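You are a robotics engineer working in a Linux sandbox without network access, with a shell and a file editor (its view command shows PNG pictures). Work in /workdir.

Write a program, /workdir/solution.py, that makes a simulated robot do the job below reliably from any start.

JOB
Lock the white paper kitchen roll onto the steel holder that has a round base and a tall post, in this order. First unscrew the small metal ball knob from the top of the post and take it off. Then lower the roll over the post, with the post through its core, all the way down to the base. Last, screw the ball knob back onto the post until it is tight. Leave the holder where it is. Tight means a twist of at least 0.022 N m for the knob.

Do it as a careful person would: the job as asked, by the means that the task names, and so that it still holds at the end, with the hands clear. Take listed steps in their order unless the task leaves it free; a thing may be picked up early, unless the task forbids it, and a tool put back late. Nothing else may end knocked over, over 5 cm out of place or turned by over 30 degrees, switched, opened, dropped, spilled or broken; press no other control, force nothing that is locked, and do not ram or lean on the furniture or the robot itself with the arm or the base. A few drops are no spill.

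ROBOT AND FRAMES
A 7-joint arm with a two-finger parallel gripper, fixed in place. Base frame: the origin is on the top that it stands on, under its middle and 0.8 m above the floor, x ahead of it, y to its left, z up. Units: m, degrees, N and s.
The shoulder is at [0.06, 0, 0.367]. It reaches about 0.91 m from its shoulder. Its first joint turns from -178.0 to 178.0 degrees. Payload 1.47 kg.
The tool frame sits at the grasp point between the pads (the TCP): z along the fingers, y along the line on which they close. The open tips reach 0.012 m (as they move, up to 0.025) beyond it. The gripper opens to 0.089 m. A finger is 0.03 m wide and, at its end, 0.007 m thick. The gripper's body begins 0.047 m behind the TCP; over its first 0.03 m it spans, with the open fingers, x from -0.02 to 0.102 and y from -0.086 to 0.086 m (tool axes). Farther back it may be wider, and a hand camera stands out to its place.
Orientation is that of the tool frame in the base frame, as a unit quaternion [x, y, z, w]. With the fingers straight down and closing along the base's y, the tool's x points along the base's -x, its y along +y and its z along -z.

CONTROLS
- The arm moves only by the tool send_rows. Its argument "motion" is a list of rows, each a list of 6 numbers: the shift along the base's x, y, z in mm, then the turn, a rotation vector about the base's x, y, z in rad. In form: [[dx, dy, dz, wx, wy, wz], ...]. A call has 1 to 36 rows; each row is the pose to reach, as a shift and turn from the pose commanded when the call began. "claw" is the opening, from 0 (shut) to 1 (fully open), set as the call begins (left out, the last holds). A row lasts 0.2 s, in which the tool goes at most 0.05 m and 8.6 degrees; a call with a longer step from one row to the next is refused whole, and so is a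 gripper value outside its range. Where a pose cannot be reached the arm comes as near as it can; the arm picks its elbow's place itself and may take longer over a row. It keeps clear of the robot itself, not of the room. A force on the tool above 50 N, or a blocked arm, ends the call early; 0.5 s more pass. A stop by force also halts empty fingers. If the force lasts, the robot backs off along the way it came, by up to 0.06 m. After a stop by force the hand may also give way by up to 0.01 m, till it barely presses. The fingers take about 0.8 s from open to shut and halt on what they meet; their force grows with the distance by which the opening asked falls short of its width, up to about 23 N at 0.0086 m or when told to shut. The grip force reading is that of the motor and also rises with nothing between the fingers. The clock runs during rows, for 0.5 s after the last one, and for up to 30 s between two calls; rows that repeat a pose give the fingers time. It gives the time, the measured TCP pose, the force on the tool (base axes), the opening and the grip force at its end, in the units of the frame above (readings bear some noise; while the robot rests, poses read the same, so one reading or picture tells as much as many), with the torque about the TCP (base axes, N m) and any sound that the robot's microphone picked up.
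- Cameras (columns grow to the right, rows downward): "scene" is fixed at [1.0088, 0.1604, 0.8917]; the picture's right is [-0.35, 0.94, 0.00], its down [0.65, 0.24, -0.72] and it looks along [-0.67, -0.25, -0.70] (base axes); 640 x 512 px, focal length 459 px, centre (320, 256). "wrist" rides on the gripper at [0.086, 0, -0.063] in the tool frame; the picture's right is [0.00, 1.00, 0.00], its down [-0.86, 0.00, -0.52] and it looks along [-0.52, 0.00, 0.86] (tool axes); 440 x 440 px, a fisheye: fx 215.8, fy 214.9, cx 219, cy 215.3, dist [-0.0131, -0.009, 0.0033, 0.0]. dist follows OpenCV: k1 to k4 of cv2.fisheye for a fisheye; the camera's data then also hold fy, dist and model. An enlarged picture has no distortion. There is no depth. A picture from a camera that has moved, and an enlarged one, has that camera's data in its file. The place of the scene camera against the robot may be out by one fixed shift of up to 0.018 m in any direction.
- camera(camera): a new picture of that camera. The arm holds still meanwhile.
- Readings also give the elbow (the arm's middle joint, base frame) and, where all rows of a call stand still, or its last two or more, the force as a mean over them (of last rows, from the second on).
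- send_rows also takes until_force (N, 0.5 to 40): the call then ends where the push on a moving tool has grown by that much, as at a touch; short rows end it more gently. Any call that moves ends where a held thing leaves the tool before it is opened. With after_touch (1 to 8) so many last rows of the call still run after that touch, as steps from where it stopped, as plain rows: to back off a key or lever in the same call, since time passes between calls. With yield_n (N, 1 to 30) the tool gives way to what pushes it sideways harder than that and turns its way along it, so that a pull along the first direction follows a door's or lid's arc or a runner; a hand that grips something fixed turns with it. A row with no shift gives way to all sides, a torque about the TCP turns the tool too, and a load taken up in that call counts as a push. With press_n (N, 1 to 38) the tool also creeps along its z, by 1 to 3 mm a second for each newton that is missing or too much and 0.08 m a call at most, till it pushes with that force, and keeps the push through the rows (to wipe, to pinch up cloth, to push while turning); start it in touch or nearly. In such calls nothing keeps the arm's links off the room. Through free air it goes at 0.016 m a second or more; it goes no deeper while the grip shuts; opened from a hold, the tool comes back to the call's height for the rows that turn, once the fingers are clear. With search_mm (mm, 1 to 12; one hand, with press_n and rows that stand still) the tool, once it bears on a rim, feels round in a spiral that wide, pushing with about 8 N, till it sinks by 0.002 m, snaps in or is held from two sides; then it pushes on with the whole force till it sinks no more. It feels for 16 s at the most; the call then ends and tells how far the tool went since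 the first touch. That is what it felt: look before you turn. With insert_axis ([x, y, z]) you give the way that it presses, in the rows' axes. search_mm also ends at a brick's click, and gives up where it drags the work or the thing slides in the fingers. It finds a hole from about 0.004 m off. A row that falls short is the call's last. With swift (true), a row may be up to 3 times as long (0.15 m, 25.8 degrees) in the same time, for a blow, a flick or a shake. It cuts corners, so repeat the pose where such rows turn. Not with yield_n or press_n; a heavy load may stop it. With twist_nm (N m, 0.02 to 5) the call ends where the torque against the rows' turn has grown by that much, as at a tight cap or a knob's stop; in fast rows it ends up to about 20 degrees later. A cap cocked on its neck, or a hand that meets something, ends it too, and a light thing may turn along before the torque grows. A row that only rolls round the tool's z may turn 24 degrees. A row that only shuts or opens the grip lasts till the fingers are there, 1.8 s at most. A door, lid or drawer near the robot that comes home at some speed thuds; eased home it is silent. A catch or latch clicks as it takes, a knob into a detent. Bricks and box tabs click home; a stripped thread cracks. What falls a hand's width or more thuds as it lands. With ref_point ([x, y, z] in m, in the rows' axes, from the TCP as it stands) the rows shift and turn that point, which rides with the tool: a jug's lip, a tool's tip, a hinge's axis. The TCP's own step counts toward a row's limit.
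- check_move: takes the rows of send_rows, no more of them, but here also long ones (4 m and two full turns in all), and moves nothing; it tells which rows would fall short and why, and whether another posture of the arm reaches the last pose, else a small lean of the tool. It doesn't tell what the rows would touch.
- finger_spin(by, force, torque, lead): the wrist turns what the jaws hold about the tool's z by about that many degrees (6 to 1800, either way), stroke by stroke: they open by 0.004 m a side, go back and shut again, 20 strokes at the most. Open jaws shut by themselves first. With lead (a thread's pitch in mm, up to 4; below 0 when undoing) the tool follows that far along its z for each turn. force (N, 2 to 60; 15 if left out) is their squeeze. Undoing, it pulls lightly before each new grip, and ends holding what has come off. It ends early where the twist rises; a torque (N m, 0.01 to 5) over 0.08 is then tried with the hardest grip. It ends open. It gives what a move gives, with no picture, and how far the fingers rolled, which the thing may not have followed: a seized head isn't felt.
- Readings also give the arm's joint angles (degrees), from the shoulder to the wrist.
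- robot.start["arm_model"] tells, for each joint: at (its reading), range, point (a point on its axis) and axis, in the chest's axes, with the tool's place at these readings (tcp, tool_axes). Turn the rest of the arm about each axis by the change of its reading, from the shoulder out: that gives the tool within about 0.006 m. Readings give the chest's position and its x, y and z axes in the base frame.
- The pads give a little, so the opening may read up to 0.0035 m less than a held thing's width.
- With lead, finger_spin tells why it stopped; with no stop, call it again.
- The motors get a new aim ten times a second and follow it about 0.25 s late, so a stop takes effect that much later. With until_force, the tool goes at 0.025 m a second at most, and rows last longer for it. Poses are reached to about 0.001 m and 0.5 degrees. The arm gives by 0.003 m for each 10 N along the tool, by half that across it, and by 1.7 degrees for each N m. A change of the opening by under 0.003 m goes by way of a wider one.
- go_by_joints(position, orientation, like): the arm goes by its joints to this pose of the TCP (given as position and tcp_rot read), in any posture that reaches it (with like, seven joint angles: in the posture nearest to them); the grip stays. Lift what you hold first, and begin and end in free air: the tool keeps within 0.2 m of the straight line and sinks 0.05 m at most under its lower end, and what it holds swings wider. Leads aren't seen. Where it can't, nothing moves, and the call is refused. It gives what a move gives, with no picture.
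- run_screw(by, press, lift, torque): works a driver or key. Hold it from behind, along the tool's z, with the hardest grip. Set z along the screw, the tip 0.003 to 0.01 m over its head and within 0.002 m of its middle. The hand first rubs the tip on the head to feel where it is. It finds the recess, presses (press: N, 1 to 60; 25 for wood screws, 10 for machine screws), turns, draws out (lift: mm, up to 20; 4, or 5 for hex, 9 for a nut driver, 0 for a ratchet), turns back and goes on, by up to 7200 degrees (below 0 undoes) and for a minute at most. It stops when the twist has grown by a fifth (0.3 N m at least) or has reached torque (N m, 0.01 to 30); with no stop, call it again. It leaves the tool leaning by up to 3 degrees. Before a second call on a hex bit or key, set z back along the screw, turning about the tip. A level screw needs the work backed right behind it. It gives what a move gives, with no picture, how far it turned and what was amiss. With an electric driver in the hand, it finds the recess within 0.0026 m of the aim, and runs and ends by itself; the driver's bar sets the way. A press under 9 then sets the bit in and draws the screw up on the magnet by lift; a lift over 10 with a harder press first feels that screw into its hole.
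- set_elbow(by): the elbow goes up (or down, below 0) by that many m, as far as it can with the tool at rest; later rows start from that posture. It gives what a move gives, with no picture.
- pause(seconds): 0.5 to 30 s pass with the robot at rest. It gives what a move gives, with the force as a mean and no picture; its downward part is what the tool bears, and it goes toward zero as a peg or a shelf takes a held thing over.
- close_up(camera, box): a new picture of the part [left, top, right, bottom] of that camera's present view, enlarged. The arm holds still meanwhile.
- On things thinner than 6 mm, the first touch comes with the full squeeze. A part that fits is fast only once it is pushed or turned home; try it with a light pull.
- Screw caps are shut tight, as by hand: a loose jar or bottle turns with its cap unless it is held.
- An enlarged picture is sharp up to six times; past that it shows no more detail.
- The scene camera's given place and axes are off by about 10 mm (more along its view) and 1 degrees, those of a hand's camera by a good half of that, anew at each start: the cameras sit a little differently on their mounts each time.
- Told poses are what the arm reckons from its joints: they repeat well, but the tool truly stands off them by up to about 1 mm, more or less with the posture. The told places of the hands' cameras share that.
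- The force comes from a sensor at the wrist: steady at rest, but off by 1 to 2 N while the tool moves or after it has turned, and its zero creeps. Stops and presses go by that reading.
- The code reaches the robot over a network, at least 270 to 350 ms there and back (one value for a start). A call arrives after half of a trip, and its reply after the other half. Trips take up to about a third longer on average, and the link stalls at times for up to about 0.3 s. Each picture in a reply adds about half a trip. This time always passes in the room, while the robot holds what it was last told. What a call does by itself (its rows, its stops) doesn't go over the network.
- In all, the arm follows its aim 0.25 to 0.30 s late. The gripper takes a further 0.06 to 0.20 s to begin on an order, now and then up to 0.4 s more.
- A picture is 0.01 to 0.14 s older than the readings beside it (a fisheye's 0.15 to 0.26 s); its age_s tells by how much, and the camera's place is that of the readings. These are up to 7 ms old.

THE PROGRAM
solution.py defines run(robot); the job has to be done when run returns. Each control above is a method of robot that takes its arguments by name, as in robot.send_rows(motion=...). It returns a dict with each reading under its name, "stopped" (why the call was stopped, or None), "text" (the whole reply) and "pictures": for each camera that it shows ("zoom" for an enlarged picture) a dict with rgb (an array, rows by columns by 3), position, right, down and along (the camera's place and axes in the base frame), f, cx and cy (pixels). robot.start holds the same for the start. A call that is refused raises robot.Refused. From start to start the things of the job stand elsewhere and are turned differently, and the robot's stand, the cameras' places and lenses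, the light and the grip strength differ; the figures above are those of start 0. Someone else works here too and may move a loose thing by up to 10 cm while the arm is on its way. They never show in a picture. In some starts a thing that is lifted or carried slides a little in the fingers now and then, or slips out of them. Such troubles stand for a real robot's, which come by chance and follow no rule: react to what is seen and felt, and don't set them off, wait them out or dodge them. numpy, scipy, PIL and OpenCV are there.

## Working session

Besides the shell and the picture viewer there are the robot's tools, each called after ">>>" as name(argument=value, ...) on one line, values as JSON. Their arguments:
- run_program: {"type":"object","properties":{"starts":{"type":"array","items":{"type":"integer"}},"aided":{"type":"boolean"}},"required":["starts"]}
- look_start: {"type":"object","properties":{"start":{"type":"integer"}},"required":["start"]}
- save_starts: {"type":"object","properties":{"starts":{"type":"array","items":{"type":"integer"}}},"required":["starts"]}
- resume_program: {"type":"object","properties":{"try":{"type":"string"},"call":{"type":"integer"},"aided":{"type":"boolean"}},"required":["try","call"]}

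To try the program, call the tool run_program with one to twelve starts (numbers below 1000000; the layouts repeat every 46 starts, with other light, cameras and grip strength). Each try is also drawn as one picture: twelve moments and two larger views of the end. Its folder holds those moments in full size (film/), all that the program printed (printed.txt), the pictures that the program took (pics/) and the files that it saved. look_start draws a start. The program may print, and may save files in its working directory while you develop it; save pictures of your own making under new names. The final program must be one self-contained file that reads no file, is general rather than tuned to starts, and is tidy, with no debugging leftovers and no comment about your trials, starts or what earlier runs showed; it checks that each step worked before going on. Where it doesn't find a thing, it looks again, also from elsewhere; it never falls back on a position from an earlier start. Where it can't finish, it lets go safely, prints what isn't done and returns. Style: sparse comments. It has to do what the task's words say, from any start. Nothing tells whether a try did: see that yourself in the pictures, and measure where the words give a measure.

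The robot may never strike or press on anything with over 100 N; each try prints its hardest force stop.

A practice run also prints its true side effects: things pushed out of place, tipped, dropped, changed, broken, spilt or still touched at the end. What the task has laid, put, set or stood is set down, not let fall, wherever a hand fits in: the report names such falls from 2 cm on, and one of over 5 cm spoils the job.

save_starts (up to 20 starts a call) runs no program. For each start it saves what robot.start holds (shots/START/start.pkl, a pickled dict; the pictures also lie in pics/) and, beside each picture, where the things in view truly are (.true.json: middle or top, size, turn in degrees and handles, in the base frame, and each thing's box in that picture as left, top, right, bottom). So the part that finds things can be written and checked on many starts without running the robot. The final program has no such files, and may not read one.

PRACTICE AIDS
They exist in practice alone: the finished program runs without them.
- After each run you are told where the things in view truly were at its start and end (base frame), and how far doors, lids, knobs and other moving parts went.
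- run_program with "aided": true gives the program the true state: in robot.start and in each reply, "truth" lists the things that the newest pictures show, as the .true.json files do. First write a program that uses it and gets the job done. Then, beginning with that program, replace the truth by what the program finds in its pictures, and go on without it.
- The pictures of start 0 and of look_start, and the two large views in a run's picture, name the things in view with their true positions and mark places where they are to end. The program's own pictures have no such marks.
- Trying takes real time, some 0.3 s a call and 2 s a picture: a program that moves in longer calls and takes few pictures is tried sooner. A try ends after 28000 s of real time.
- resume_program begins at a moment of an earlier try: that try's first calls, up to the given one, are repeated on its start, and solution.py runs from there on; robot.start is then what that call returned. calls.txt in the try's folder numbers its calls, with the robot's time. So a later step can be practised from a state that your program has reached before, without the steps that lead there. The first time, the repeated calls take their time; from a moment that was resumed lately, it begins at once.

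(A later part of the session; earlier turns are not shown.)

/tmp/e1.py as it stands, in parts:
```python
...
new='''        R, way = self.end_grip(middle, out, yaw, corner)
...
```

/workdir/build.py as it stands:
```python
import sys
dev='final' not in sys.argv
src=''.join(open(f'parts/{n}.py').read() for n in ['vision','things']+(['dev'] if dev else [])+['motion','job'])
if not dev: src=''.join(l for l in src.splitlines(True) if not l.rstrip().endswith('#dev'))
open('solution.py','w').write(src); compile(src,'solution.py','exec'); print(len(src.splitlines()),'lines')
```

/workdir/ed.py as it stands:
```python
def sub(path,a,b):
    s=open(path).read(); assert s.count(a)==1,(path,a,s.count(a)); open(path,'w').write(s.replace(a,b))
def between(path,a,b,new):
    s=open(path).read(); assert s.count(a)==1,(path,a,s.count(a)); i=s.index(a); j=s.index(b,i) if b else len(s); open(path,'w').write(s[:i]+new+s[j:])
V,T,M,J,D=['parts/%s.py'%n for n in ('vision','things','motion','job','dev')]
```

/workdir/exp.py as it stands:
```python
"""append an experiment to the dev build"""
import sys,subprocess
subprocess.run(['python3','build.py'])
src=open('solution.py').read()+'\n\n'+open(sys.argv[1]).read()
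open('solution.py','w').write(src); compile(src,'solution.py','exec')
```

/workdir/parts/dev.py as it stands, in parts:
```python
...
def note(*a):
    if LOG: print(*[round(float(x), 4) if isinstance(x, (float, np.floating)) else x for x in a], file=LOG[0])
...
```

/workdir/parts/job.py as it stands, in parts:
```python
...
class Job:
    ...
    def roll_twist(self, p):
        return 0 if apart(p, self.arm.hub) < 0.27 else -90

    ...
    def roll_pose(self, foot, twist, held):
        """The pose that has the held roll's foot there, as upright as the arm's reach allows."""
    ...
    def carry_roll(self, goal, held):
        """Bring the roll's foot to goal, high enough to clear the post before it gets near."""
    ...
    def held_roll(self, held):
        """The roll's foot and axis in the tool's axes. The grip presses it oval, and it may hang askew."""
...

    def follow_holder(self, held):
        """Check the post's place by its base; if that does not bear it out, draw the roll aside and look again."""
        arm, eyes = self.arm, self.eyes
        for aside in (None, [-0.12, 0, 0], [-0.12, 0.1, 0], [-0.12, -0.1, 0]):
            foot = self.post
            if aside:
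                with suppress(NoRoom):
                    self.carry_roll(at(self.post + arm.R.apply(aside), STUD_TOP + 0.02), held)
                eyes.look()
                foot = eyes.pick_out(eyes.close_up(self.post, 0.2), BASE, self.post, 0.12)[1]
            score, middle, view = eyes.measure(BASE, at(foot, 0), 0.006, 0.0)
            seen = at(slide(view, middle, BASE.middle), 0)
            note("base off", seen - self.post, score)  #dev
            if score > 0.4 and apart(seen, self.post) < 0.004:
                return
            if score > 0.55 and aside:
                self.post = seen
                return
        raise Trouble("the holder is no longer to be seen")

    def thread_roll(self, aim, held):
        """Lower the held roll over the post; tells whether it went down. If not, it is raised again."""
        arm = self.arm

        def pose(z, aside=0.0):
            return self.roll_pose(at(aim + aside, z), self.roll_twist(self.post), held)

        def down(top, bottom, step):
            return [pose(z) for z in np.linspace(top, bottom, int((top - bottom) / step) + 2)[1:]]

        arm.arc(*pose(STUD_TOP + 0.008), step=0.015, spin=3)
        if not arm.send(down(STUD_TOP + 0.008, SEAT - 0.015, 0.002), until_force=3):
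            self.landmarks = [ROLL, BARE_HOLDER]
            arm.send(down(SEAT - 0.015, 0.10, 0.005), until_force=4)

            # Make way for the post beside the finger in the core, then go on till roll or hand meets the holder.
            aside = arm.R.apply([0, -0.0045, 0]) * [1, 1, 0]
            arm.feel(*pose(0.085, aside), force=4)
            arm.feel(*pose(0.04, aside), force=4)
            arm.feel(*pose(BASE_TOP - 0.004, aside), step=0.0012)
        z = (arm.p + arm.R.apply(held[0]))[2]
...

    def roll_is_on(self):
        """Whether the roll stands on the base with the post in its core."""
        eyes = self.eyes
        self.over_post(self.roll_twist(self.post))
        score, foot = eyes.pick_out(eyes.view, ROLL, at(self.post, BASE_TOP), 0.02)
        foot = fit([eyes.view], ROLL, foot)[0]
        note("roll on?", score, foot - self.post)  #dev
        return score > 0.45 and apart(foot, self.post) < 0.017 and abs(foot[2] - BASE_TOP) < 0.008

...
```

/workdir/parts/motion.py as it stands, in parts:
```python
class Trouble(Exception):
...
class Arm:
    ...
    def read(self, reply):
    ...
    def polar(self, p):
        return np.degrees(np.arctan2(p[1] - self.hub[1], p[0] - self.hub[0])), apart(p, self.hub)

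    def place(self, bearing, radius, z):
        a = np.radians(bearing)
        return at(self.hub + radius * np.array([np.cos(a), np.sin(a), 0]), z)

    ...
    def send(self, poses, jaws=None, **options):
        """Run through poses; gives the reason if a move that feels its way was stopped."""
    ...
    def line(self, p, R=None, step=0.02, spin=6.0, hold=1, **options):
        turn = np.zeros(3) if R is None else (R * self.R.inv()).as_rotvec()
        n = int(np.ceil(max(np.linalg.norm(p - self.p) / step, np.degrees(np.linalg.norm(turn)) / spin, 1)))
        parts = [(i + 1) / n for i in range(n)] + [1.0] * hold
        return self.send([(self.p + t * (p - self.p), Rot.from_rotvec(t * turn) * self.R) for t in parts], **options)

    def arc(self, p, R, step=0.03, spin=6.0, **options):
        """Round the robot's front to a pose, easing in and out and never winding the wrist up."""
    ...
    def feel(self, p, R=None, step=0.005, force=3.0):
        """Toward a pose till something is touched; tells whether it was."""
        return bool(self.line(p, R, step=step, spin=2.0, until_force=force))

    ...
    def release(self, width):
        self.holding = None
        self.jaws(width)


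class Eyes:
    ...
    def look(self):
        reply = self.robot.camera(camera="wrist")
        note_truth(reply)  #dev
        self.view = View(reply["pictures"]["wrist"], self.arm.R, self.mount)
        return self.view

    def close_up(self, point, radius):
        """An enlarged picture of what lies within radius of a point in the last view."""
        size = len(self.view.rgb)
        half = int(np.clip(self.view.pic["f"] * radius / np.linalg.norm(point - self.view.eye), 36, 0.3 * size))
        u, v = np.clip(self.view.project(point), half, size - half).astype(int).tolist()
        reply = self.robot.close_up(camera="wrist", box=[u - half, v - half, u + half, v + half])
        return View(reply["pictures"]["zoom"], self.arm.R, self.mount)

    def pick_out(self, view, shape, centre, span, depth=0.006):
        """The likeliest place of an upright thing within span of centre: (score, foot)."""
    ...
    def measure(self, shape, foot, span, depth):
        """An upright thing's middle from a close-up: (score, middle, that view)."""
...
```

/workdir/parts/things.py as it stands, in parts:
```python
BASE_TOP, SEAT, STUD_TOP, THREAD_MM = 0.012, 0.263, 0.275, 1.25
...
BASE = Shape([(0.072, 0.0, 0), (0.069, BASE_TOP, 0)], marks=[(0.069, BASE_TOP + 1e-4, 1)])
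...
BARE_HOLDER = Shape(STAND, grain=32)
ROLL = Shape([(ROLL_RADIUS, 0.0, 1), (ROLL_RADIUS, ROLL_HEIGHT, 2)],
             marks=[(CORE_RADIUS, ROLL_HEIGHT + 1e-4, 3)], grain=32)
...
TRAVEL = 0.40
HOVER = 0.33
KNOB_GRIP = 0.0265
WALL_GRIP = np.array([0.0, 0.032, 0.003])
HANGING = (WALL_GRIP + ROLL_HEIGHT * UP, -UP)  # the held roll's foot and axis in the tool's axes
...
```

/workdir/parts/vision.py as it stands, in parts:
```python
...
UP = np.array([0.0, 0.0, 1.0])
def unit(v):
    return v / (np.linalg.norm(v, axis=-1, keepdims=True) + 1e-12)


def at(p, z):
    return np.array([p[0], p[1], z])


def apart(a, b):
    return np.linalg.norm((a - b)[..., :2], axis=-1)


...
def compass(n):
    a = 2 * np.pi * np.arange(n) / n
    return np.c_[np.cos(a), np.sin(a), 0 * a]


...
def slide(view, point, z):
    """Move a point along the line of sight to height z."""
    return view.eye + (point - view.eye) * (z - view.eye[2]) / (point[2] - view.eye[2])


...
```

>>> run_program(starts=[26,6,3,25], aided=true)

```text
start 26: the program ran to its end; ended at 663 s after 184 calls; force stops 0; side effects: none; picture: runs/050_start26/film.png
truly, at the start (base frame, m): kitchen roll stand middle [0.009, 0.622, 0.138], turned -110.0 degrees; kitchen roll middle [0.059, 0.284, 0.113], turned -161.0 degrees
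truly, at the end (base frame, m): kitchen roll stand middle [0.01, 0.621, 0.138], turned -112.0 degrees; kitchen roll middle [0.009, 0.614, 0.125], turned -156.0 degrees; knob middle [0.01, 0.621, 0.275], turned 62.0 degrees
Done: the roll is on the holder and the knob is tight.

start 6: the program ran to its end; ended at 634 s after 194 calls; force stops 0; side effects: roll stand roll on the floor; roll stand roll was dropped, not set down; picture: runs/050_start6/film.png
truly, at the start (base frame, m): kitchen roll stand middle [0.149, -0.18, 0.138], turned 63.0 degrees; kitchen roll middle [0.47, -0.444, 0.113], turned -126.0 degrees; knob middle [0.149, -0.18, 0.275], turned 63.0 degrees
truly, at the end (base frame, m): kitchen roll stand middle [0.149, -0.18, 0.138], turned 63.0 degrees; kitchen roll middle [0.097, -0.534, -0.75], turned -32.0 degrees; dial middle [-0.113, 0.523, 0.096], turned to 0.0 degrees (shut 0.0, open 355.0); tongs middle [0.047, 0.669, 0.063], turned 43.0 degrees; kitchen timer middle [-0.113, 0.523, 0.065], turned -20.0 degrees
truly, parts that move: drip tray slides from 0 (shut) to 85 (open) mm: 0 at the start, 0 to 0 on the way, 0 at the end; dial turns from 0 (shut) to 355 (open) degrees: 0 at the start, 0 to 0 on the way, 0 at the end
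Looking for the roll: the roll slipped out of the fingers.
Looking for the roll: the roll slipped out of the fingers.
Not done: lowering the roll over the post; screwing the knob back on tight (the roll was not found).

start 3: the program ran to its end; ended at 635 s after 171 calls; force stops 0; side effects: none; picture: runs/050_start3/film.png
truly, at the start (base frame, m): kitchen roll stand middle [0.461, 0.041, 0.138], turned 31.0 degrees; kitchen roll middle [0.792, 0.086, 0.113], turned 127.0 degrees; knob middle [0.461, 0.041, 0.275], turned 31.0 degrees
truly, at the end (base frame, m): kitchen roll stand middle [0.46, 0.041, 0.138], turned 27.0 degrees; kitchen roll middle [0.453, 0.04, 0.125], turned 121.0 degrees; knob middle [0.46, 0.041, 0.275], turned 68.0 degrees; tomato slice middle [0.394, 0.26, 0.022]
truly, parts that move: tomato ketchup bottle flip lid turns from 0 (shut) to 150 (open) degrees: -0 at the start, -0 to -0 on the way, -0 at the end
Done: the roll is on the holder and the knob is tight.

start 25: the program ran to its end; ended at 829 s after 188 calls; force stops 0; side effects: none; picture: runs/050_start25/film.png
truly, at the start (base frame, m): kitchen roll stand middle [0.051, -0.209, 0.138], turned -97.0 degrees; kitchen roll middle [0.018, -0.425, 0.113], turned -156.0 degrees; knob middle [0.051, -0.209, 0.275], turned -97.0 degrees
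truly, at the end (base frame, m): kitchen roll stand middle [0.05, -0.209, 0.138], turned -103.0 degrees; kitchen roll middle [0.058, -0.212, 0.125], turned 112.0 degrees; knob middle [0.05, -0.209, 0.275], turned 64.0 degrees; bun bottom middle [0.268, -0.268, 0.028]
Done: the roll is on the holder and the knob is tight.
```

```bash
cd /workdir; awk '/STEP lowering/{f=1} f' runs/050_start6/log.txt | head -90 | cut -c1-250
```

```text
STEP lowering the roll over the post
SHIFTED [ 0.1641 -0.2776  0.    ] [ 0.5403 -0.38    0.    ] [ 0.368  -0.2761  0.    ]
  . 334.9 [0.54, -0.3797, 0.3997] J [-38, 29, -1, 66, 1, 85, -90] F [0.3, 0.4, -0.5] T 0.01 op 0.0502    
pick_out ROLL [0.76, 0.31, 0.28, 0.25] 0.78 [ 0.4691 -0.446  -0.0009]
  . 337.1 [0.4682, -0.4461, 0.3999] J [-47, 27, -1, 69, 0, 84, -90] F [0.3, 0.1, 0.0] T 0.0 op 0.0502    
pick_out ROLL [0.74, 0.18, 0.18, 0.17] 0.75 [ 0.4678 -0.4448  0.    ]
  . 340.4 [0.4459, -0.4193, 0.2785] J [-46, 22, -1, 97, 0, 62, -90] F [0.6, 0.0, -0.1] T 0.0 op 0.0661    
pick_out ROLL [0.71, 0.09, 0.08, 0.07] 0.72 [ 0.4693 -0.4433  0.0004]
roll err [-0.0003 -0.0004] [ 0.4697 -0.4444  0.    ]
  . 342.4 [0.4469, -0.4194, 0.2772] J [-46, 22, -1, 97, 0, 61, -90] F [0.2, 0.0, -0.2] T 0.0 op 0.0661    
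  . 343.8 [0.4467, -0.4194, 0.2783] J [-46, 22, -1, 97, 0, 62, -90] F [0.3, -0.1, 0.0] T 0.0 op 0.0661    
  . 347.1 [0.4463, -0.4196, 0.2277] J [-46, 25, -1, 101, 1, 55, -90] F [-0.2, -0.2, -0.2] T 0.0 op 0.0661    
  . 350.3 [0.4466, -0.4195, 0.2284] J [-46, 25, -1, 100, 0, 55, -90] F [0.08, 0.2, 0.24] T 0.01 op 0.0315    
  . 352.5 [0.4461, -0.4199, 0.2479] J [-46, 24, -1, 99, 0, 58, -90] F [-0.3, -0.3, -1.5] T 0.0 op 0.0315    
  . 355.0 [0.4454, -0.4196, 0.3079] J [-46, 20, -2, 95, 1, 65, -91] F [-0.1, -0.3, -1.7] T 0.0 op 0.0315    
  . 357.8 [0.3379, -0.3869, 0.4117] J [-49, -1, -5, 104, 0, 77, -90] F [0.4, 0.6, 1.2] T -0.02 op 0.0 stopped in row 10: the held thing left the tool; the command   [('stand', [0.149, -0.18, 0.138], 0, 63.0), ('roll', [0.417, -0.429, 0.113], 0, -137.
LOST [ 0.3379 -0.3869  0.    ]
  . 360.8 [0.338, -0.3865, 0.41] J [-49, -1, -5, 104, 0, 77, -90] F [-0.18, -0.2, 0.16] T 0.0 op 0.0889    
  . 362.0 [0.3382, -0.3867, 0.4] J [-49, -1, -5, 106, 0, 75, -90] F [0.0, 0.1, 0.2] T 0.0 op 0.0889    
pick_out ROLL [0.81, 0.21, 0.21, 0.2] 0.83 [ 0.4177 -0.4299  0.    ]
  . 364.3 [0.4176, -0.4298, 0.3998] J [-52, 16, 2, 84, -1, 80, -89] F [-0.3, -0.4, -0.1] T 0.01 op 0.0889    
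pick_out ROLL [0.7, 0.25, 0.18, 0.16] 0.71 [ 0.4153 -0.4325 -0.0004]
  . 367.5 [0.3934, -0.4061, 0.2782] J [-52, 13, 1, 109, 0, 58, -90] F [-0.2, -0.4, -0.1] T 0.01 op 0.0661    
pick_out ROLL [0.64, 0.06, 0.06, 0.05] 0.65 [ 0.4176 -0.4301  0.0013]
roll err [ 0.0005 -0.0012] [ 0.4175 -0.4302  0.    ]
  . 369.5 [0.3961, -0.4038, 0.2785] J [-52, 13, 1, 109, 0, 58, -90] F [-0.1, -0.1, -0.1] T 0.0 op 0.0661    
  . 370.8 [0.3966, -0.4049, 0.2775] J [-52, 13, 1, 108, 0, 58, -90] F [0.1, 0.0, 0.3] T 0.01 op 0.0661    
  . 374.0 [0.3949, -0.4037, 0.2276] J [-51, 17, 1, 113, -1, 50, -89] F [-0.1, -0.2, -0.4] T 0.0 op 0.0661    
  . 376.5 [0.3952, -0.4036, 0.2283] J [-51, 17, 1, 112, -1, 51, -89] F [0.18, 0.28, -0.01] T 0.0 op 0.0304    
  . 378.9 [0.3954, -0.4035, 0.2478] J [-51, 15, 1, 111, -1, 54, -89] F [0.0, 0.0, -2.0] T 0.0 op 0.03    
  . 381.4 [0.3937, -0.4044, 0.3082] J [-51, 11, 1, 106, 0, 62, -90] F [0.1, 0.1, -1.9] T 0.0 op 0.03    
  . 386.8 [0.1529, -0.2479, 0.5231] J [-60, -37, -6, 117, -3, 100, -86] F [0.0, -0.4, -1.9] T 0.0 op 0.03    
held roll 0.6268 [0.006  0.0338 0.2266] [-0.02   -0.0018 -0.9998] mid [0.0038 0.0336 0.1141] true (array([0.0012, 0.0327, 0.1161]), 1)
measure BASE 0.05 0.07 [ 0.1627 -0.2723 -0.0006]
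base off [-0.0013  0.0054  0.    ] 0.0499
  . 390.1 [0.1584, -0.2463, 0.5231] J [-60, -36, -4, 116, -4, 101, -84] F [0.4, 0.0, -2.2] T 0.0 op 0.03    
  . 393.0 [0.0508, -0.2862, 0.5216] J [-70, -35, -12, 115, -8, 99, -80] F [0.1, -0.3, -1.7] T 0.0 op 0.03    
pick_out BASE [0.76, 0.42, 0.33, 0.3] 0.79 [ 0.1463 -0.1794  0.0003]
measure BASE 0.84 0.62 [ 0.1466 -0.1786  0.0003]
base off [-0.0175  0.099   0.    ] 0.8431
  . 400.8 [0.1758, -0.163, 0.5096] J [-52, -49, -2, 125, -1, 105, 11] F [-0.1, 0.1, -2.1] T 0.0 op 0.0293    
  . 405.3 [0.1766, -0.1629, 0.4748] J [-50, -52, -2, 132, -2, 100, 13] F [-0.2, 0.7, -1.6] T 0.0 op 0.0293    
  . 412.2 [0.1762, -0.1629, 0.3383] J [-48, -59, -5, 158, -4, 82, 14] F [0.1, -0.3, -1.0] T 0.01 op 0.0293 stopped in row 30: the force on the tool changed by as much    [('stand', [0.149, -0.18, 0.138], 0, 63.0), ('roll', [0.146, -0.174, 0.211], 1, 
  . 413.6 [0.1763, -0.1627, 0.3382] J [-48, -59, -5, 158, -4, 82, 14] F [-0.2, -0.2, -0.8] T 0.0 op 0.0293 stopped in row 2: the force on the tool changed by as much a   [('stand', [0.149, -0.18, 0.138], 0, 63.0), ('roll', [0.146, -0.174, 0.211], 1, 
  . 414.9 [0.176, -0.1626, 0.3382] J [-48, -59, -5, 158, -4, 82, 14] F [0.3, -0.7, -0.3] T 0.01 op 0.0293 stopped in row 2: the force on the tool changed by as much a   [('stand', [0.149, -0.18, 0.138], 0, 63.0), ('roll', [0.146, -0.174, 0.211], 1, 1
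  . 416.5 [0.1762, -0.1628, 0.3381] J [-48, -58, -5, 158, -4, 82, 14] F [0.1, -0.3, -0.2] T 0.01 op 0.0293 stopped in row 4: the force on the tool changed by as much a   [('stand', [0.149, -0.18, 0.138], 0, 63.0), ('roll', [0.146, -0.174, 0.211], 1, 
left to fall 0.0993
  . 422.4 [0.1754, -0.1622, 0.5211] J [-46, -48, -4, 122, -2, 107, 14] F [0.2, -0.3, -1.8] T 0.0 op 0.0293    
held roll 0.6009 [0.0004 0.0332 0.2394] [-0.0032  0.0004 -1.    ] mid [0.     0.0332 0.1269] true (array([-0.0009,  0.0325,  0.127 ]), 1)
measure BASE 0.6 0.42 [ 0.1504 -0.1821 -0.0003]
base off [ 0.0039 -0.0036  0.    ] 0.5991
  . 425.6 [0.1749, -0.1579, 0.5212] J [-46, -49, -3, 123, -3, 106, 15] F [0.1, 0.2, -1.8] T 0.0 op 0.0293    
  . 428.8 [0.1267, -0.0581, 0.541] J [-26, -66, -2, 124, -4, 120, 34] F [9.3, -8.3, 9.2] T 0.4 op 0.0361    
pick_out BASE [0.49, 0.39, 0.29, 0.28] 0.5 [ 0.1507 -0.1839 -0.0105]
measure BASE 0.52 0.37 [ 0.1496 -0.1826  0.0003]
base off [ 0.003 -0.004  0.   ] 0.5188
  . 432.6 [0.1343, -0.0693, 0.5381] J [-26, -62, -4, 122, -4, 120, 34] F [6.1, -6.2, 2.6] T 0.25 op 0.0361    
  . 436.1 [0.0322, -0.1298, 0.5308] J [-35, -66, -17, 121, -16, 124, 66] F [-0.8, 0.7, -2.7] T 0.0 op 0.0361    
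pick_out BASE [0.8, 0.4, 0.35, 0.34] 0.81 [ 0.1494 -0.1796 -0.0058]
measure BASE 0.79 0.68 [ 0.1475 -0.1799  0.0012]
base off [ 0.0012 -0.0013  0.    ] 0.789
  . 443.3 [0.176, -0.1652, 0.5224] J [-9, -54, -19, 121, -16, 111, 38] F [-0.2, 0.2, -1.9] T 0.0 op 0.03    
  . 445.1 [0.177, -0.1636, 0.5184] J [-9, -54, -19, 122, -16, 110, 38] F [0.2, 0.2, -1.5] T 0.0 op 0.03 stopped in row 5: the force on the tool changed by as much a   [('stand', [0.149, -0.18, 0.138], 0, 63.0), ('roll', [0.152, -0.187, 0.39], 6, 116.
left to fall 0.2671
  . 446.9 [0.1771, -0.1646, 0.5345] J [-9, -52, -18, 118, -16, 112, 38] F [0.0, 0.0, -1.5] T 0.0 op 0.03    
held roll 0.6799 [0.0247 0.0349 0.2402] [-0.1075 -0.0063 -0.9942] mid [0.0127 0.0342 0.1283] true (array([0.011 , 0.0326, 0.1297]), 6)
measure BASE 0.44 0.33 [ 0.1487 -0.1826 -0.0007]
base off [ 0.0022 -0.004   0.    ] 0.4388
  . 450.6 [0.1861, -0.1891, 0.5364] J [-8, -45, -24, 113, -14, 114, 34] F [0.0, 0.1, -1.9] T 0.0 op 0.03    
  . 453.5 [0.1259, -0.059, 0.541] J [-13, -63, -7, 121, -4, 124, 45] F [4.4, -7.0, 8.7] T 0.22 op 0.0357    
pick_out BASE [0.49, 0.41, 0.41, 0.34] 0.51 [ 0.1514 -0.1834 -0.0105]
measure BASE 0.53 0.41 [ 0.1503 -0.1822  0.001 ]
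base off [ 0.0036 -0.0037  0.    ] 0.5319
  . 457.0 [0.1303, -0.067, 0.5399] J [-13, -60, -10, 120, -4, 124, 44] F [3.8, -5.2, 5.2] T 0.16 op 0.0357    
  . 460.3 [0.0322, -0.1304, 0.5332] J [-35, -64, -20, 119, -13, 125, 65] F [-0.4, 1.4, -2.3] T -0.03 op 0.0357    
pick_out BASE [0.79, 0.43, 0.4, 0.33] 0.81 [ 0.1501 -0.1807 -0.0026]
measure BASE 0.8 0.69 [ 0.148  -0.1808  0.0015]
base off [ 0.0018 -0.0021  0.    ] 0.8014
  . 467.7 [0.175, -0.1701, 0.5263] J [-7, -49, -23, 116, -14, 115, 38] F [-1.1, 0.0, 3.1] T -0.02 op 0.0274    
  . 469.0 [0.1749, -0.1699, 0.5265] J [-7, -49, -23, 117, -14, 114, 38] F [0.2, 0.2, -0.4] T -0.01 op 0.027 stopped in row 2: the force on the tool changed by as much a   [('stand', [0.149, -0.18, 0.138], 0, 63.0), ('roll', [0.153, -0.206, 0.395], 11
left to fall 0.2728
  . 470.8 [0.1755, -0.1705, 0.5362] J [-7, -49, -22, 115, -14, 115, 38] F [0.1, 0.0, -1.8] T -0.01 op 0.0274    
held roll 0.5302 [0.0857 0.0289 0.2294] [-0.3513  0.0203 -0.936 ] mid [0.0461 0.0312 0.1241] true (array([0.0385, 0.0361, 0.1275]), 12)
measure BASE 0.29 0.18 [ 0.1494 -0.1821 -0.0009]
base off [ 0.0029 -0.0036  0.    ] 0.2892
  . 475.1 [0.2095, -0.2241, 0.5433] J [-1, -26, -39, 97, -8, 122, 27] F [-0.3, -0.1, -2.1] T -0.02 op 0.0274    
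  . 478.4 [0.1264, -0.0548, 0.5392] J [-11, -54, -15, 118, 2, 131, 46] F [0.2, -0.9, -0.9] T 0.03 op 0.0258    
pick_out BASE [0.55, 0.42, 0.35, 0.34] 0.57 [ 0.1523 -0.1807 -0.003 ]
measure BASE 0.51 0.39 [ 0.1522 -0.1811  0.0006]
base off [ 0.0056 -0.0026  0.    ] 0.5073
```

View /workdir/runs/050_start6/film.png

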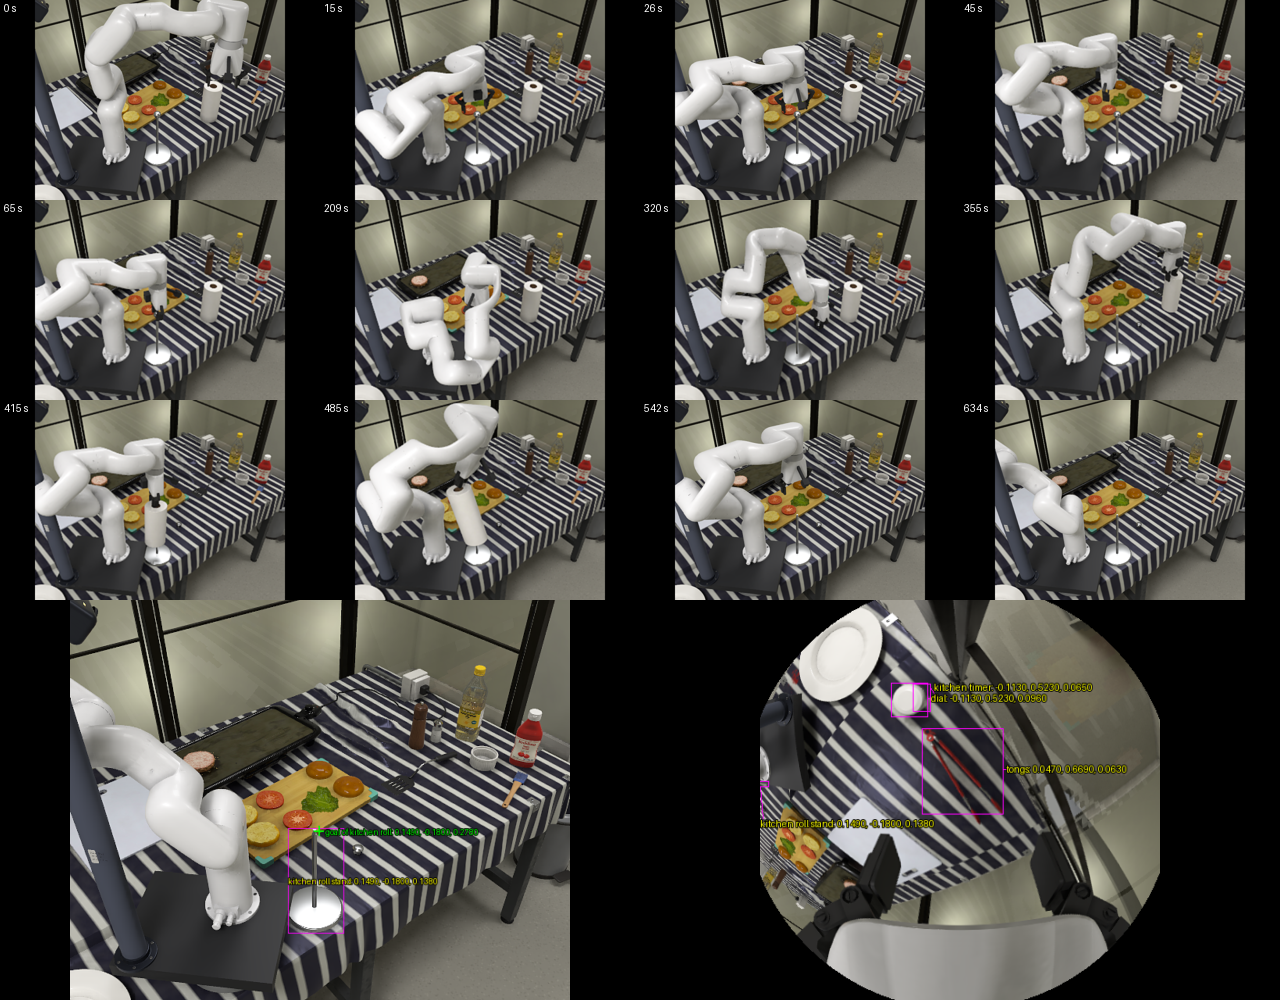

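```bash
cd /workdir; for r in runs/04[0-4]_*; do grep -h "^base off" $r/log.txt 2>/dev/null | tr -d '[]' | awk -v r=$r '{printf "%.1f/%.2f ", 1000*sqrt($3^2+$4^2), $6}'; done; echo; grep -h "left to fall" runs/0[34]*/log.txt | awk '{printf "%.3f ", $4}'; echo; grep -n " 412.2 \| 405.3 \| 400.8 " runs/050_start6/calls.txt; grep -l "stopped in row" runs/0[34]*/log.txt >/dev/null; for r in runs/04[1-4]_*; do grep -B4 "left to fall" $r/log.txt | head -1 | grep -o "op 0.0[0-9]* .\{0,20\}" ; done | sort | uniq -c
```

```text
2.0/0.00 0.6/0.00 1.9/0.00 0.8/0.00 0.8/0.00 1.8/0.00 1.2/0.00 3.1/0.00 2.8/0.00 0.8/0.00 1.1/0.00 1.3/0.00 1.5/0.00 0.9/0.00 0.6/0.00 1.1/0.00 1.0/0.00 0.2/0.00 2.0/0.00 0.9/0.00 2.2/0.00 1.3/0.00 1.4/0.00 1.0/0.00 2.2/0.00 1.0/0.00 1.5/0.00 3.2/0.00 1.6/0.00 50.0/0.00 50.9/0.00 0.8/0.00 1.7/0.00 
0.017 0.013 0.016 0.018 0.017 0.015 0.015 0.015 0.021 0.013 0.015 0.015 0.023 0.021 0.014 0.024 0.016 0.017 0.022 0.012 0.017 0.014 0.017 0.020 0.015 0.018 0.015 0.016 0.015 0.020 0.024 0.014 0.018 0.016 0.016 0.018 0.025 0.019 0.018 0.015 0.011 0.019 0.015 0.017 0.016 0.023 0.095 0.020 
93:93 400.8 s send_rows
94:94 405.3 s send_rows
95:95 412.2 s send_rows
      1 op 0.0294    
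      1 op 0.0295    
      2 op 0.0296    
      1 op 0.0299    
      8 op 0.03    
      2 op 0.0301    
      1 op 0.0302    
      3 op 0.0303    
      3 op 0.0304    
      1 op 0.0307    
      2 op 0.0308    
      1 op 0.0311    
      3 op 0.0312    
      2 op 0.0313    
      1 op 0.0317    
```

```bash
cd /workdir; grep -H "^base off" runs/04[0-4]_*/log.txt | grep -E "0\.0[3-5][0-9]* " | cut -c1-150; cat > solution.py <<'E'
def run(robot):
    def show(tag, r):
        print(tag, r["position"], r["contact_force"], r["ft_torque"], r["opening"], (r["stopped"] or "")[:20], [(t["centre"], t["tilt"]) for t in r.get("truth", []) if t["name"][-4:] in ("roll",)])
    show("start", robot.start)
    r = robot.camera(camera="wrist"); show("look", r)
    r = robot.close_up(camera="wrist", box=[120,200,320,400])
    r = robot.send_rows(motion=[[0,0,-0.5*i,0,0,0] for i in range(1,5)]+[[0,0,-2,0,0,0]]*3); show("down2", r)
    r = robot.send_rows(motion=[[0,0,-0.5*i,0,0,0] for i in range(1,5)]+[[0,0,-2,0,0,0]]*3); show("down2", r)
    r = robot.send_rows(motion=[[0,0,8,0,0,0]]*3); show("up", r)
    r = robot.send_rows(motion=[[2,-5,0,0,0,0]]*3); show("side", r)
    r = robot.send_rows(motion=[[0,0,-2*i,0,0,0] for i in range(1,15)], until_force=4); show("down", r)
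    r = robot.camera(camera="wrist"); show("look", r)
E
```

```text
runs/044_start94/log.txt:base off [-0.047  -0.0171  0.    ]
runs/044_start94/log.txt:base off [0.0471 0.0193 0.    ]
```

>>> resume_program(try="050_start6", call=95, aided=true)

```text
start 6: the program crashed; ended at 410 s after 1 calls; force stops 0; side effects: roll stand roll is still touched; picture: runs/051_start6/film.png
truly, at the start (base frame, m): kitchen roll stand middle [0.149, -0.18, 0.138], turned 63.0 degrees; kitchen roll middle [0.47, -0.444, 0.113], turned -126.0 degrees; knob middle [0.149, -0.18, 0.275], turned 63.0 degrees
truly, at the end (base frame, m): kitchen roll stand middle [0.149, -0.181, 0.138], turned 62.0 degrees; kitchen roll middle [0.146, -0.174, 0.212], turned 118.0 degrees; knob middle [0.368, -0.278, 0.013], turned -92.0 degrees; bun bottom middle [0.379, 0.0, 0.028]; tomato slice middle [0.462, -0.095, 0.022]
start [0.176, -0.1626, 0.3388] [0.4, -0.2, -0.6] [0.03, 0.0, 0.0] 0.0296 stopped in row 30: t [([0.146, -0.174, 0.212], 1)]
Traceback (most recent call last):
  File "solution.py", line 5, in run
    r = robot.camera(camera="wrist"); show("look", r)
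                                      ~~~~^^^^^^^^^^^
  File "solution.py", line 3, in show
    print(tag, r["position"], r["contact_force"], r["ft_torque"], r["opening"], (r["stopped"] or "")[:20], [(t["centre"], t["tilt"]) for t in r.get("truth", []) if t["name"][-4:] in ("roll",)])
               ~^^^^^^^^^^^^
KeyError: 'position'
```

```bash
cd /workdir; sed -i 's/; show("look", r)//' solution.py
```

```text
(no output)
```

>>> resume_program(try="050_start6", call=95, aided=true)

```text
start 6: the program ran to its end; ended at 423 s after 8 calls; force stops 0; side effects: roll stand roll is still touched; picture: runs/052_start6/film.png
truly, at the start (base frame, m): kitchen roll stand middle [0.149, -0.18, 0.138], turned 63.0 degrees; kitchen roll middle [0.47, -0.444, 0.113], turned -126.0 degrees; knob middle [0.149, -0.18, 0.275], turned 63.0 degrees
truly, at the end (base frame, m): kitchen roll stand middle [0.149, -0.181, 0.138], turned 62.0 degrees; kitchen roll middle [0.148, -0.179, 0.187], turned 118.0 degrees; knob middle [0.368, -0.278, 0.013], turned -92.0 degrees; bun bottom middle [0.379, 0.0, 0.028]; tomato slice middle [0.462, -0.095, 0.022]
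start [0.1758, -0.1629, 0.3344] [0.2, -0.6, -0.5] [0.04, -0.13, 0.0] 0.0296 stopped in row 30: t [([0.146, -0.175, 0.212], 1)]
down2 [0.176, -0.163, 0.3341] [0.6, -0.9, 2.0] [0.04, -0.11, 0.0] 0.0296  [([0.146, -0.175, 0.211], 1)]
down2 [0.1767, -0.1632, 0.3336] [0.7, -0.9, 6.1] [0.13, 0.06, 0.01] 0.0296  [([0.146, -0.175, 0.211], 1)]
up [0.1753, -0.1623, 0.3377] [-0.3, 0.0, -1.3] [0.03, -0.09, 0.0] 0.0296  [([0.145, -0.174, 0.215], 1)]
side [0.1773, -0.1678, 0.3378] [-0.2, 0.2, -1.2] [0.0, -0.09, 0.0] 0.0296  [([0.147, -0.179, 0.215], 1)]
down [0.1779, -0.1672, 0.31] [-0.2, -0.4, -1.7] [0.08, -0.09, -0.01] 0.0296  [([0.147, -0.179, 0.187], 1)]
```

```bash
cd /workdir; ls runs/052_start6/pics | tail -8; python3 - <<'E'
from PIL import Image
import glob
f=sorted(glob.glob('runs/052_start6/pics/*.png'))
z=[x for x in f if 'zoom' in x][-1]; w=[x for x in f if 'wrist' in x][-2:]
ims=[Image.open(x).convert('RGB').resize((520,520)) for x in [w[0],z,w[1]]]
o=Image.new('RGB',(1560,520))
for i,m in enumerate(ims): o.paste(m,(520*i,0))
o.save('a.png')
E
```

```text
117_wrist.json
117_wrist.png
118_zoom.json
118_zoom.png
124_wrist.json
124_wrist.png
```

View /workdir/a.png

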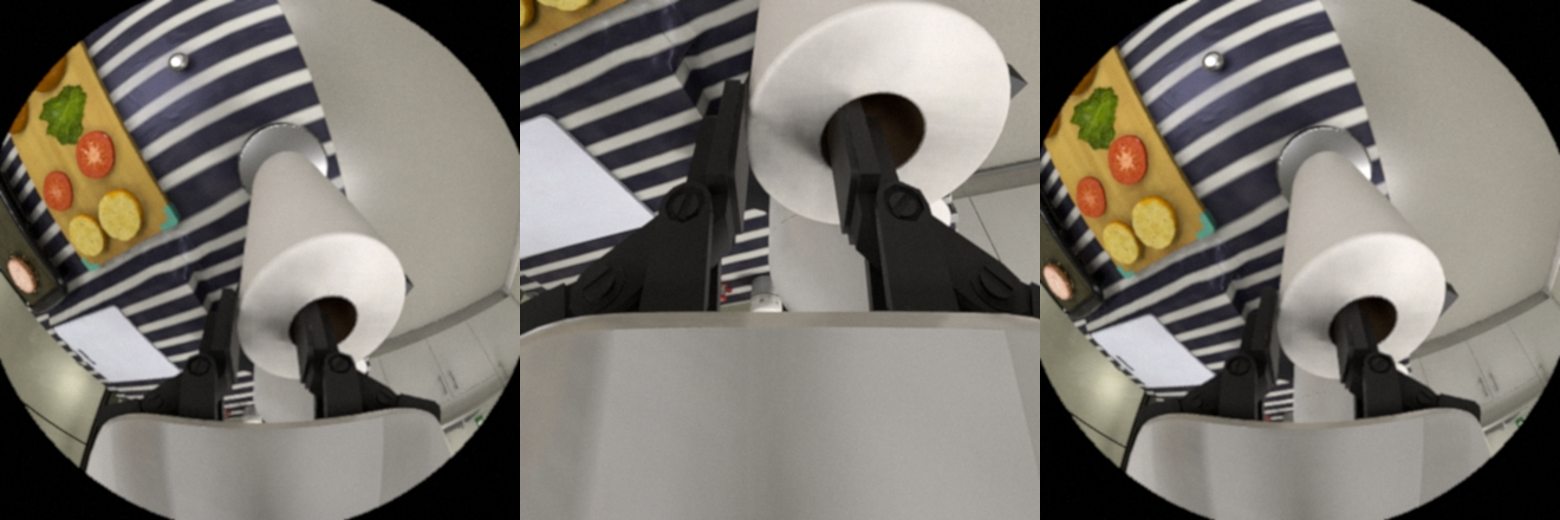

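```bash
cd /workdir; cat > /tmp/e.py <<'E'
from ed import *
s=open(J).read()
a=s.index("    def follow_holder(self, held):"); b=s.index("    def roll_is_on(self):")
new='''    def follow_holder(self, held):
        """Check the post's place by its base; if that does not bear it out, draw the roll aside and look again."""
        arm, eyes = self.arm, self.eyes
        score, middle, view = eyes.measure(BASE, self.post, 0.006, 0.0)
        note("base off", at(slide(view, middle, BASE.middle), 0) - self.post, score)  #dev
        if score > 0.4 and apart(slide(view, middle, BASE.middle), self.post) < 0.007:
            return
        for aside in self.post + arm.R.apply([[-0.12, 0, 0], [-0.12, 0.1, 0], [-0.12, -0.1, 0]]):
            bearing, radius = arm.polar(aside)
            with suppress(NoRoom):
                self.carry_roll(arm.place(bearing, max(radius, 0.2), OVER_POST), held)
            eyes.look()
            foot = eyes.pick_out(eyes.close_up(self.post, 0.2), BASE, self.post, 0.12)[1]
            score, middle, view = eyes.measure(BASE, at(foot, 0), 0.006, 0.0)
            seen = at(slide(view, middle, BASE.middle), 0)
            note("base off aside", seen - self.post, score)  #dev
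            if score > 0.4 and apart(seen, self.post) < 0.005:
                return
            if score > 0.55:
                self.post = seen
                return
        raise Trouble("the holder is no longer to be seen")

    def thread_roll(self, aim, held):
        """Lower the held roll over the post as far as it goes; gives the height of its foot."""
        arm = self.arm

        def height():
            return (arm.p + arm.R.apply(held[0]))[2]

        def pose(z, aside=0.0):
            return self.roll_pose(at(aim + aside, z), self.roll_twist(self.post), held)

        def sink(bottom, step, force):
            rows = max(int(np.ceil((height() - bottom) / step)), 0)
            return arm.send([pose(z) for z in np.linspace(height(), bottom, rows + 1)[1:]], until_force=force)

        if height() > STUD_TOP:
            arm.arc(*pose(OVER_POST - 0.005), step=0.015, spin=3)
        arm.line(*pose(min(height(), STUD_TOP) + 0.008), step=0.005)
        if not sink(SEAT - 0.015, 0.002, 3):
            self.landmarks = [ROLL, BARE_HOLDER]
            sink(0.10, 0.005, 4)

            # Make way for the post beside the finger in the core, then go on till roll or hand meets the holder.
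            aside = arm.R.apply([0, -0.0045, 0]) * [1, 1, 0]
            arm.feel(*pose(0.085, aside), force=4)
            arm.feel(*pose(0.04, aside), force=4)
            arm.feel(*pose(BASE_TOP - 0.004, aside), step=0.0012)
        note("left to fall", height() - BASE_TOP)  #dev
        return height()

    def lower_roll(self):
        arm = self.arm
        held, height = HANGING, OVER_POST
        self.carry_roll(at(self.post, height), held)
        for nudge in [0, 0, *(0.005 * compass(4)), *(0.008 * compass(6))]:
            if height > SEAT - 0.015:
                arm.line(arm.p + (OVER_POST - height) * UP, step=0.01)
                self.eyes.look()
                held = self.held_roll(held)
                self.follow_holder(held)
            height = self.thread_roll(self.post + nudge, held)
            if height < BASE_TOP + 0.04:
                break
        else:
            raise Trouble("the roll does not go down over the post")
        arm.line(arm.p + 0.001 * UP)
        arm.holding = None
        arm.line(arm.p + arm.R.apply([0, -0.003, 0]) * [1, 1, 0], step=0.001, hold=4, jaws=arm.opening + 0.008)
        arm.line(at(arm.p, HOVER), step=0.008)
        self.roll = self.post

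'''
s=s[:a]+new+s[b:]
s=s.replace("STUD_TOP + 0.02)","OVER_POST)")
open(J,'w').write(s)
sub(T,"HOVER = 0.33\n","HOVER = 0.33\nOVER_POST = STUD_TOP + 0.02\n")
E
python3 /tmp/e.py; grep -n "OVER_POST\|STUD_TOP + 0.02" parts/*.py | cut -c1-170; grep -n "def compass" -A4 parts/vision.py
```

```text
parts/job.py:605:                self.carry_roll(arm.place(bearing, max(radius, 0.2), OVER_POST), held)
parts/job.py:633:            arm.arc(*pose(OVER_POST - 0.005), step=0.015, spin=3)
parts/job.py:649:        held, height = HANGING, OVER_POST
parts/job.py:653:                arm.line(arm.p + (OVER_POST - height) * UP, step=0.01)
parts/job.py:796:                arm.line(*self.roll_pose(at(foot, OVER_POST), arm.split(foot, arm.R)[0], HANGING), step=0.01)
parts/job.py:797:                self.carry_roll(at(self.roll, OVER_POST), HANGING)
parts/things.py:24:OVER_POST = STUD_TOP + 0.02
33:def compass(n):
34-    a = 2 * np.pi * np.arange(n) / n
35-    return np.c_[np.cos(a), np.sin(a), 0 * a]
36-
37-
```

```bash
cd /workdir; cat > /tmp/e.py <<'E'
from ed import *
sub(J,"""        if height() > STUD_TOP:
            arm.arc(*pose(OVER_POST - 0.005), step=0.015, spin=3)
        arm.line(*pose(min(height(), STUD_TOP) + 0.008), step=0.005)
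""","""        arm.arc(*pose(min(height(), STUD_TOP) + 0.008), step=0.015, spin=3)
""")
sub(J,"""        self.carry_roll(at(self.post, height), held)
        for nudge""","""        for nudge""")
sub(J,"""                arm.line(arm.p + (OVER_POST - height) * UP, step=0.01)
""","""                self.carry_roll(at(self.post, OVER_POST), held)
""")
E
python3 /tmp/e.py; cat > ex/catch.py <<'E'
def RESUME(job, steps):
    job.arm.holding="roll"; job.post=np.array([0.1466,-0.1786,0]); job.roll=np.array([0.4175,-0.4302,0]); job.knob=np.array([0.368,-0.276,0])
    job.turns=2200; job.landmarks=[ROLL,BARE_HOLDER]
    held=(np.array([0.006,0.0338,0.2266]),unit(np.array([-0.02,-0.0018,-0.9998])))
    def go():
        for nudge in [0, *(0.005*compass(4))]:
            h=job.thread_roll(job.post+nudge,held); print(nudge,h)
            if h<BASE_TOP+0.04: break
        job.arm.release(0.04)
    return [(go,"x")]
E
python3 exp.py ex/catch.py
```

```text
1573 lines
```

>>> resume_program(try="050_start6", call=95, aided=true)

```text
start 6: the program ran to its end; ended at 434 s after 12 calls; force stops 0; side effects: none; picture: runs/053_start6/film.png
truly, at the start (base frame, m): kitchen roll stand middle [0.149, -0.18, 0.138], turned 63.0 degrees; kitchen roll middle [0.47, -0.444, 0.113], turned -126.0 degrees; knob middle [0.149, -0.18, 0.275], turned 63.0 degrees
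truly, at the end (base frame, m): kitchen roll stand middle [0.149, -0.18, 0.138], turned 62.0 degrees; kitchen roll middle [0.152, -0.176, 0.125], turned 123.0 degrees; knob middle [0.368, -0.278, 0.013], turned -92.0 degrees; bun bottom middle [0.379, 0.0, 0.028]
0 0.10726145740367954
[0.005 0.    0.   ] 0.04036366586050377
Done: the roll is on the holder and the knob is tight.
```

```bash
cd /workdir; python3 build.py; cp -r parts old/parts_054
```

```text
1573 lines
```

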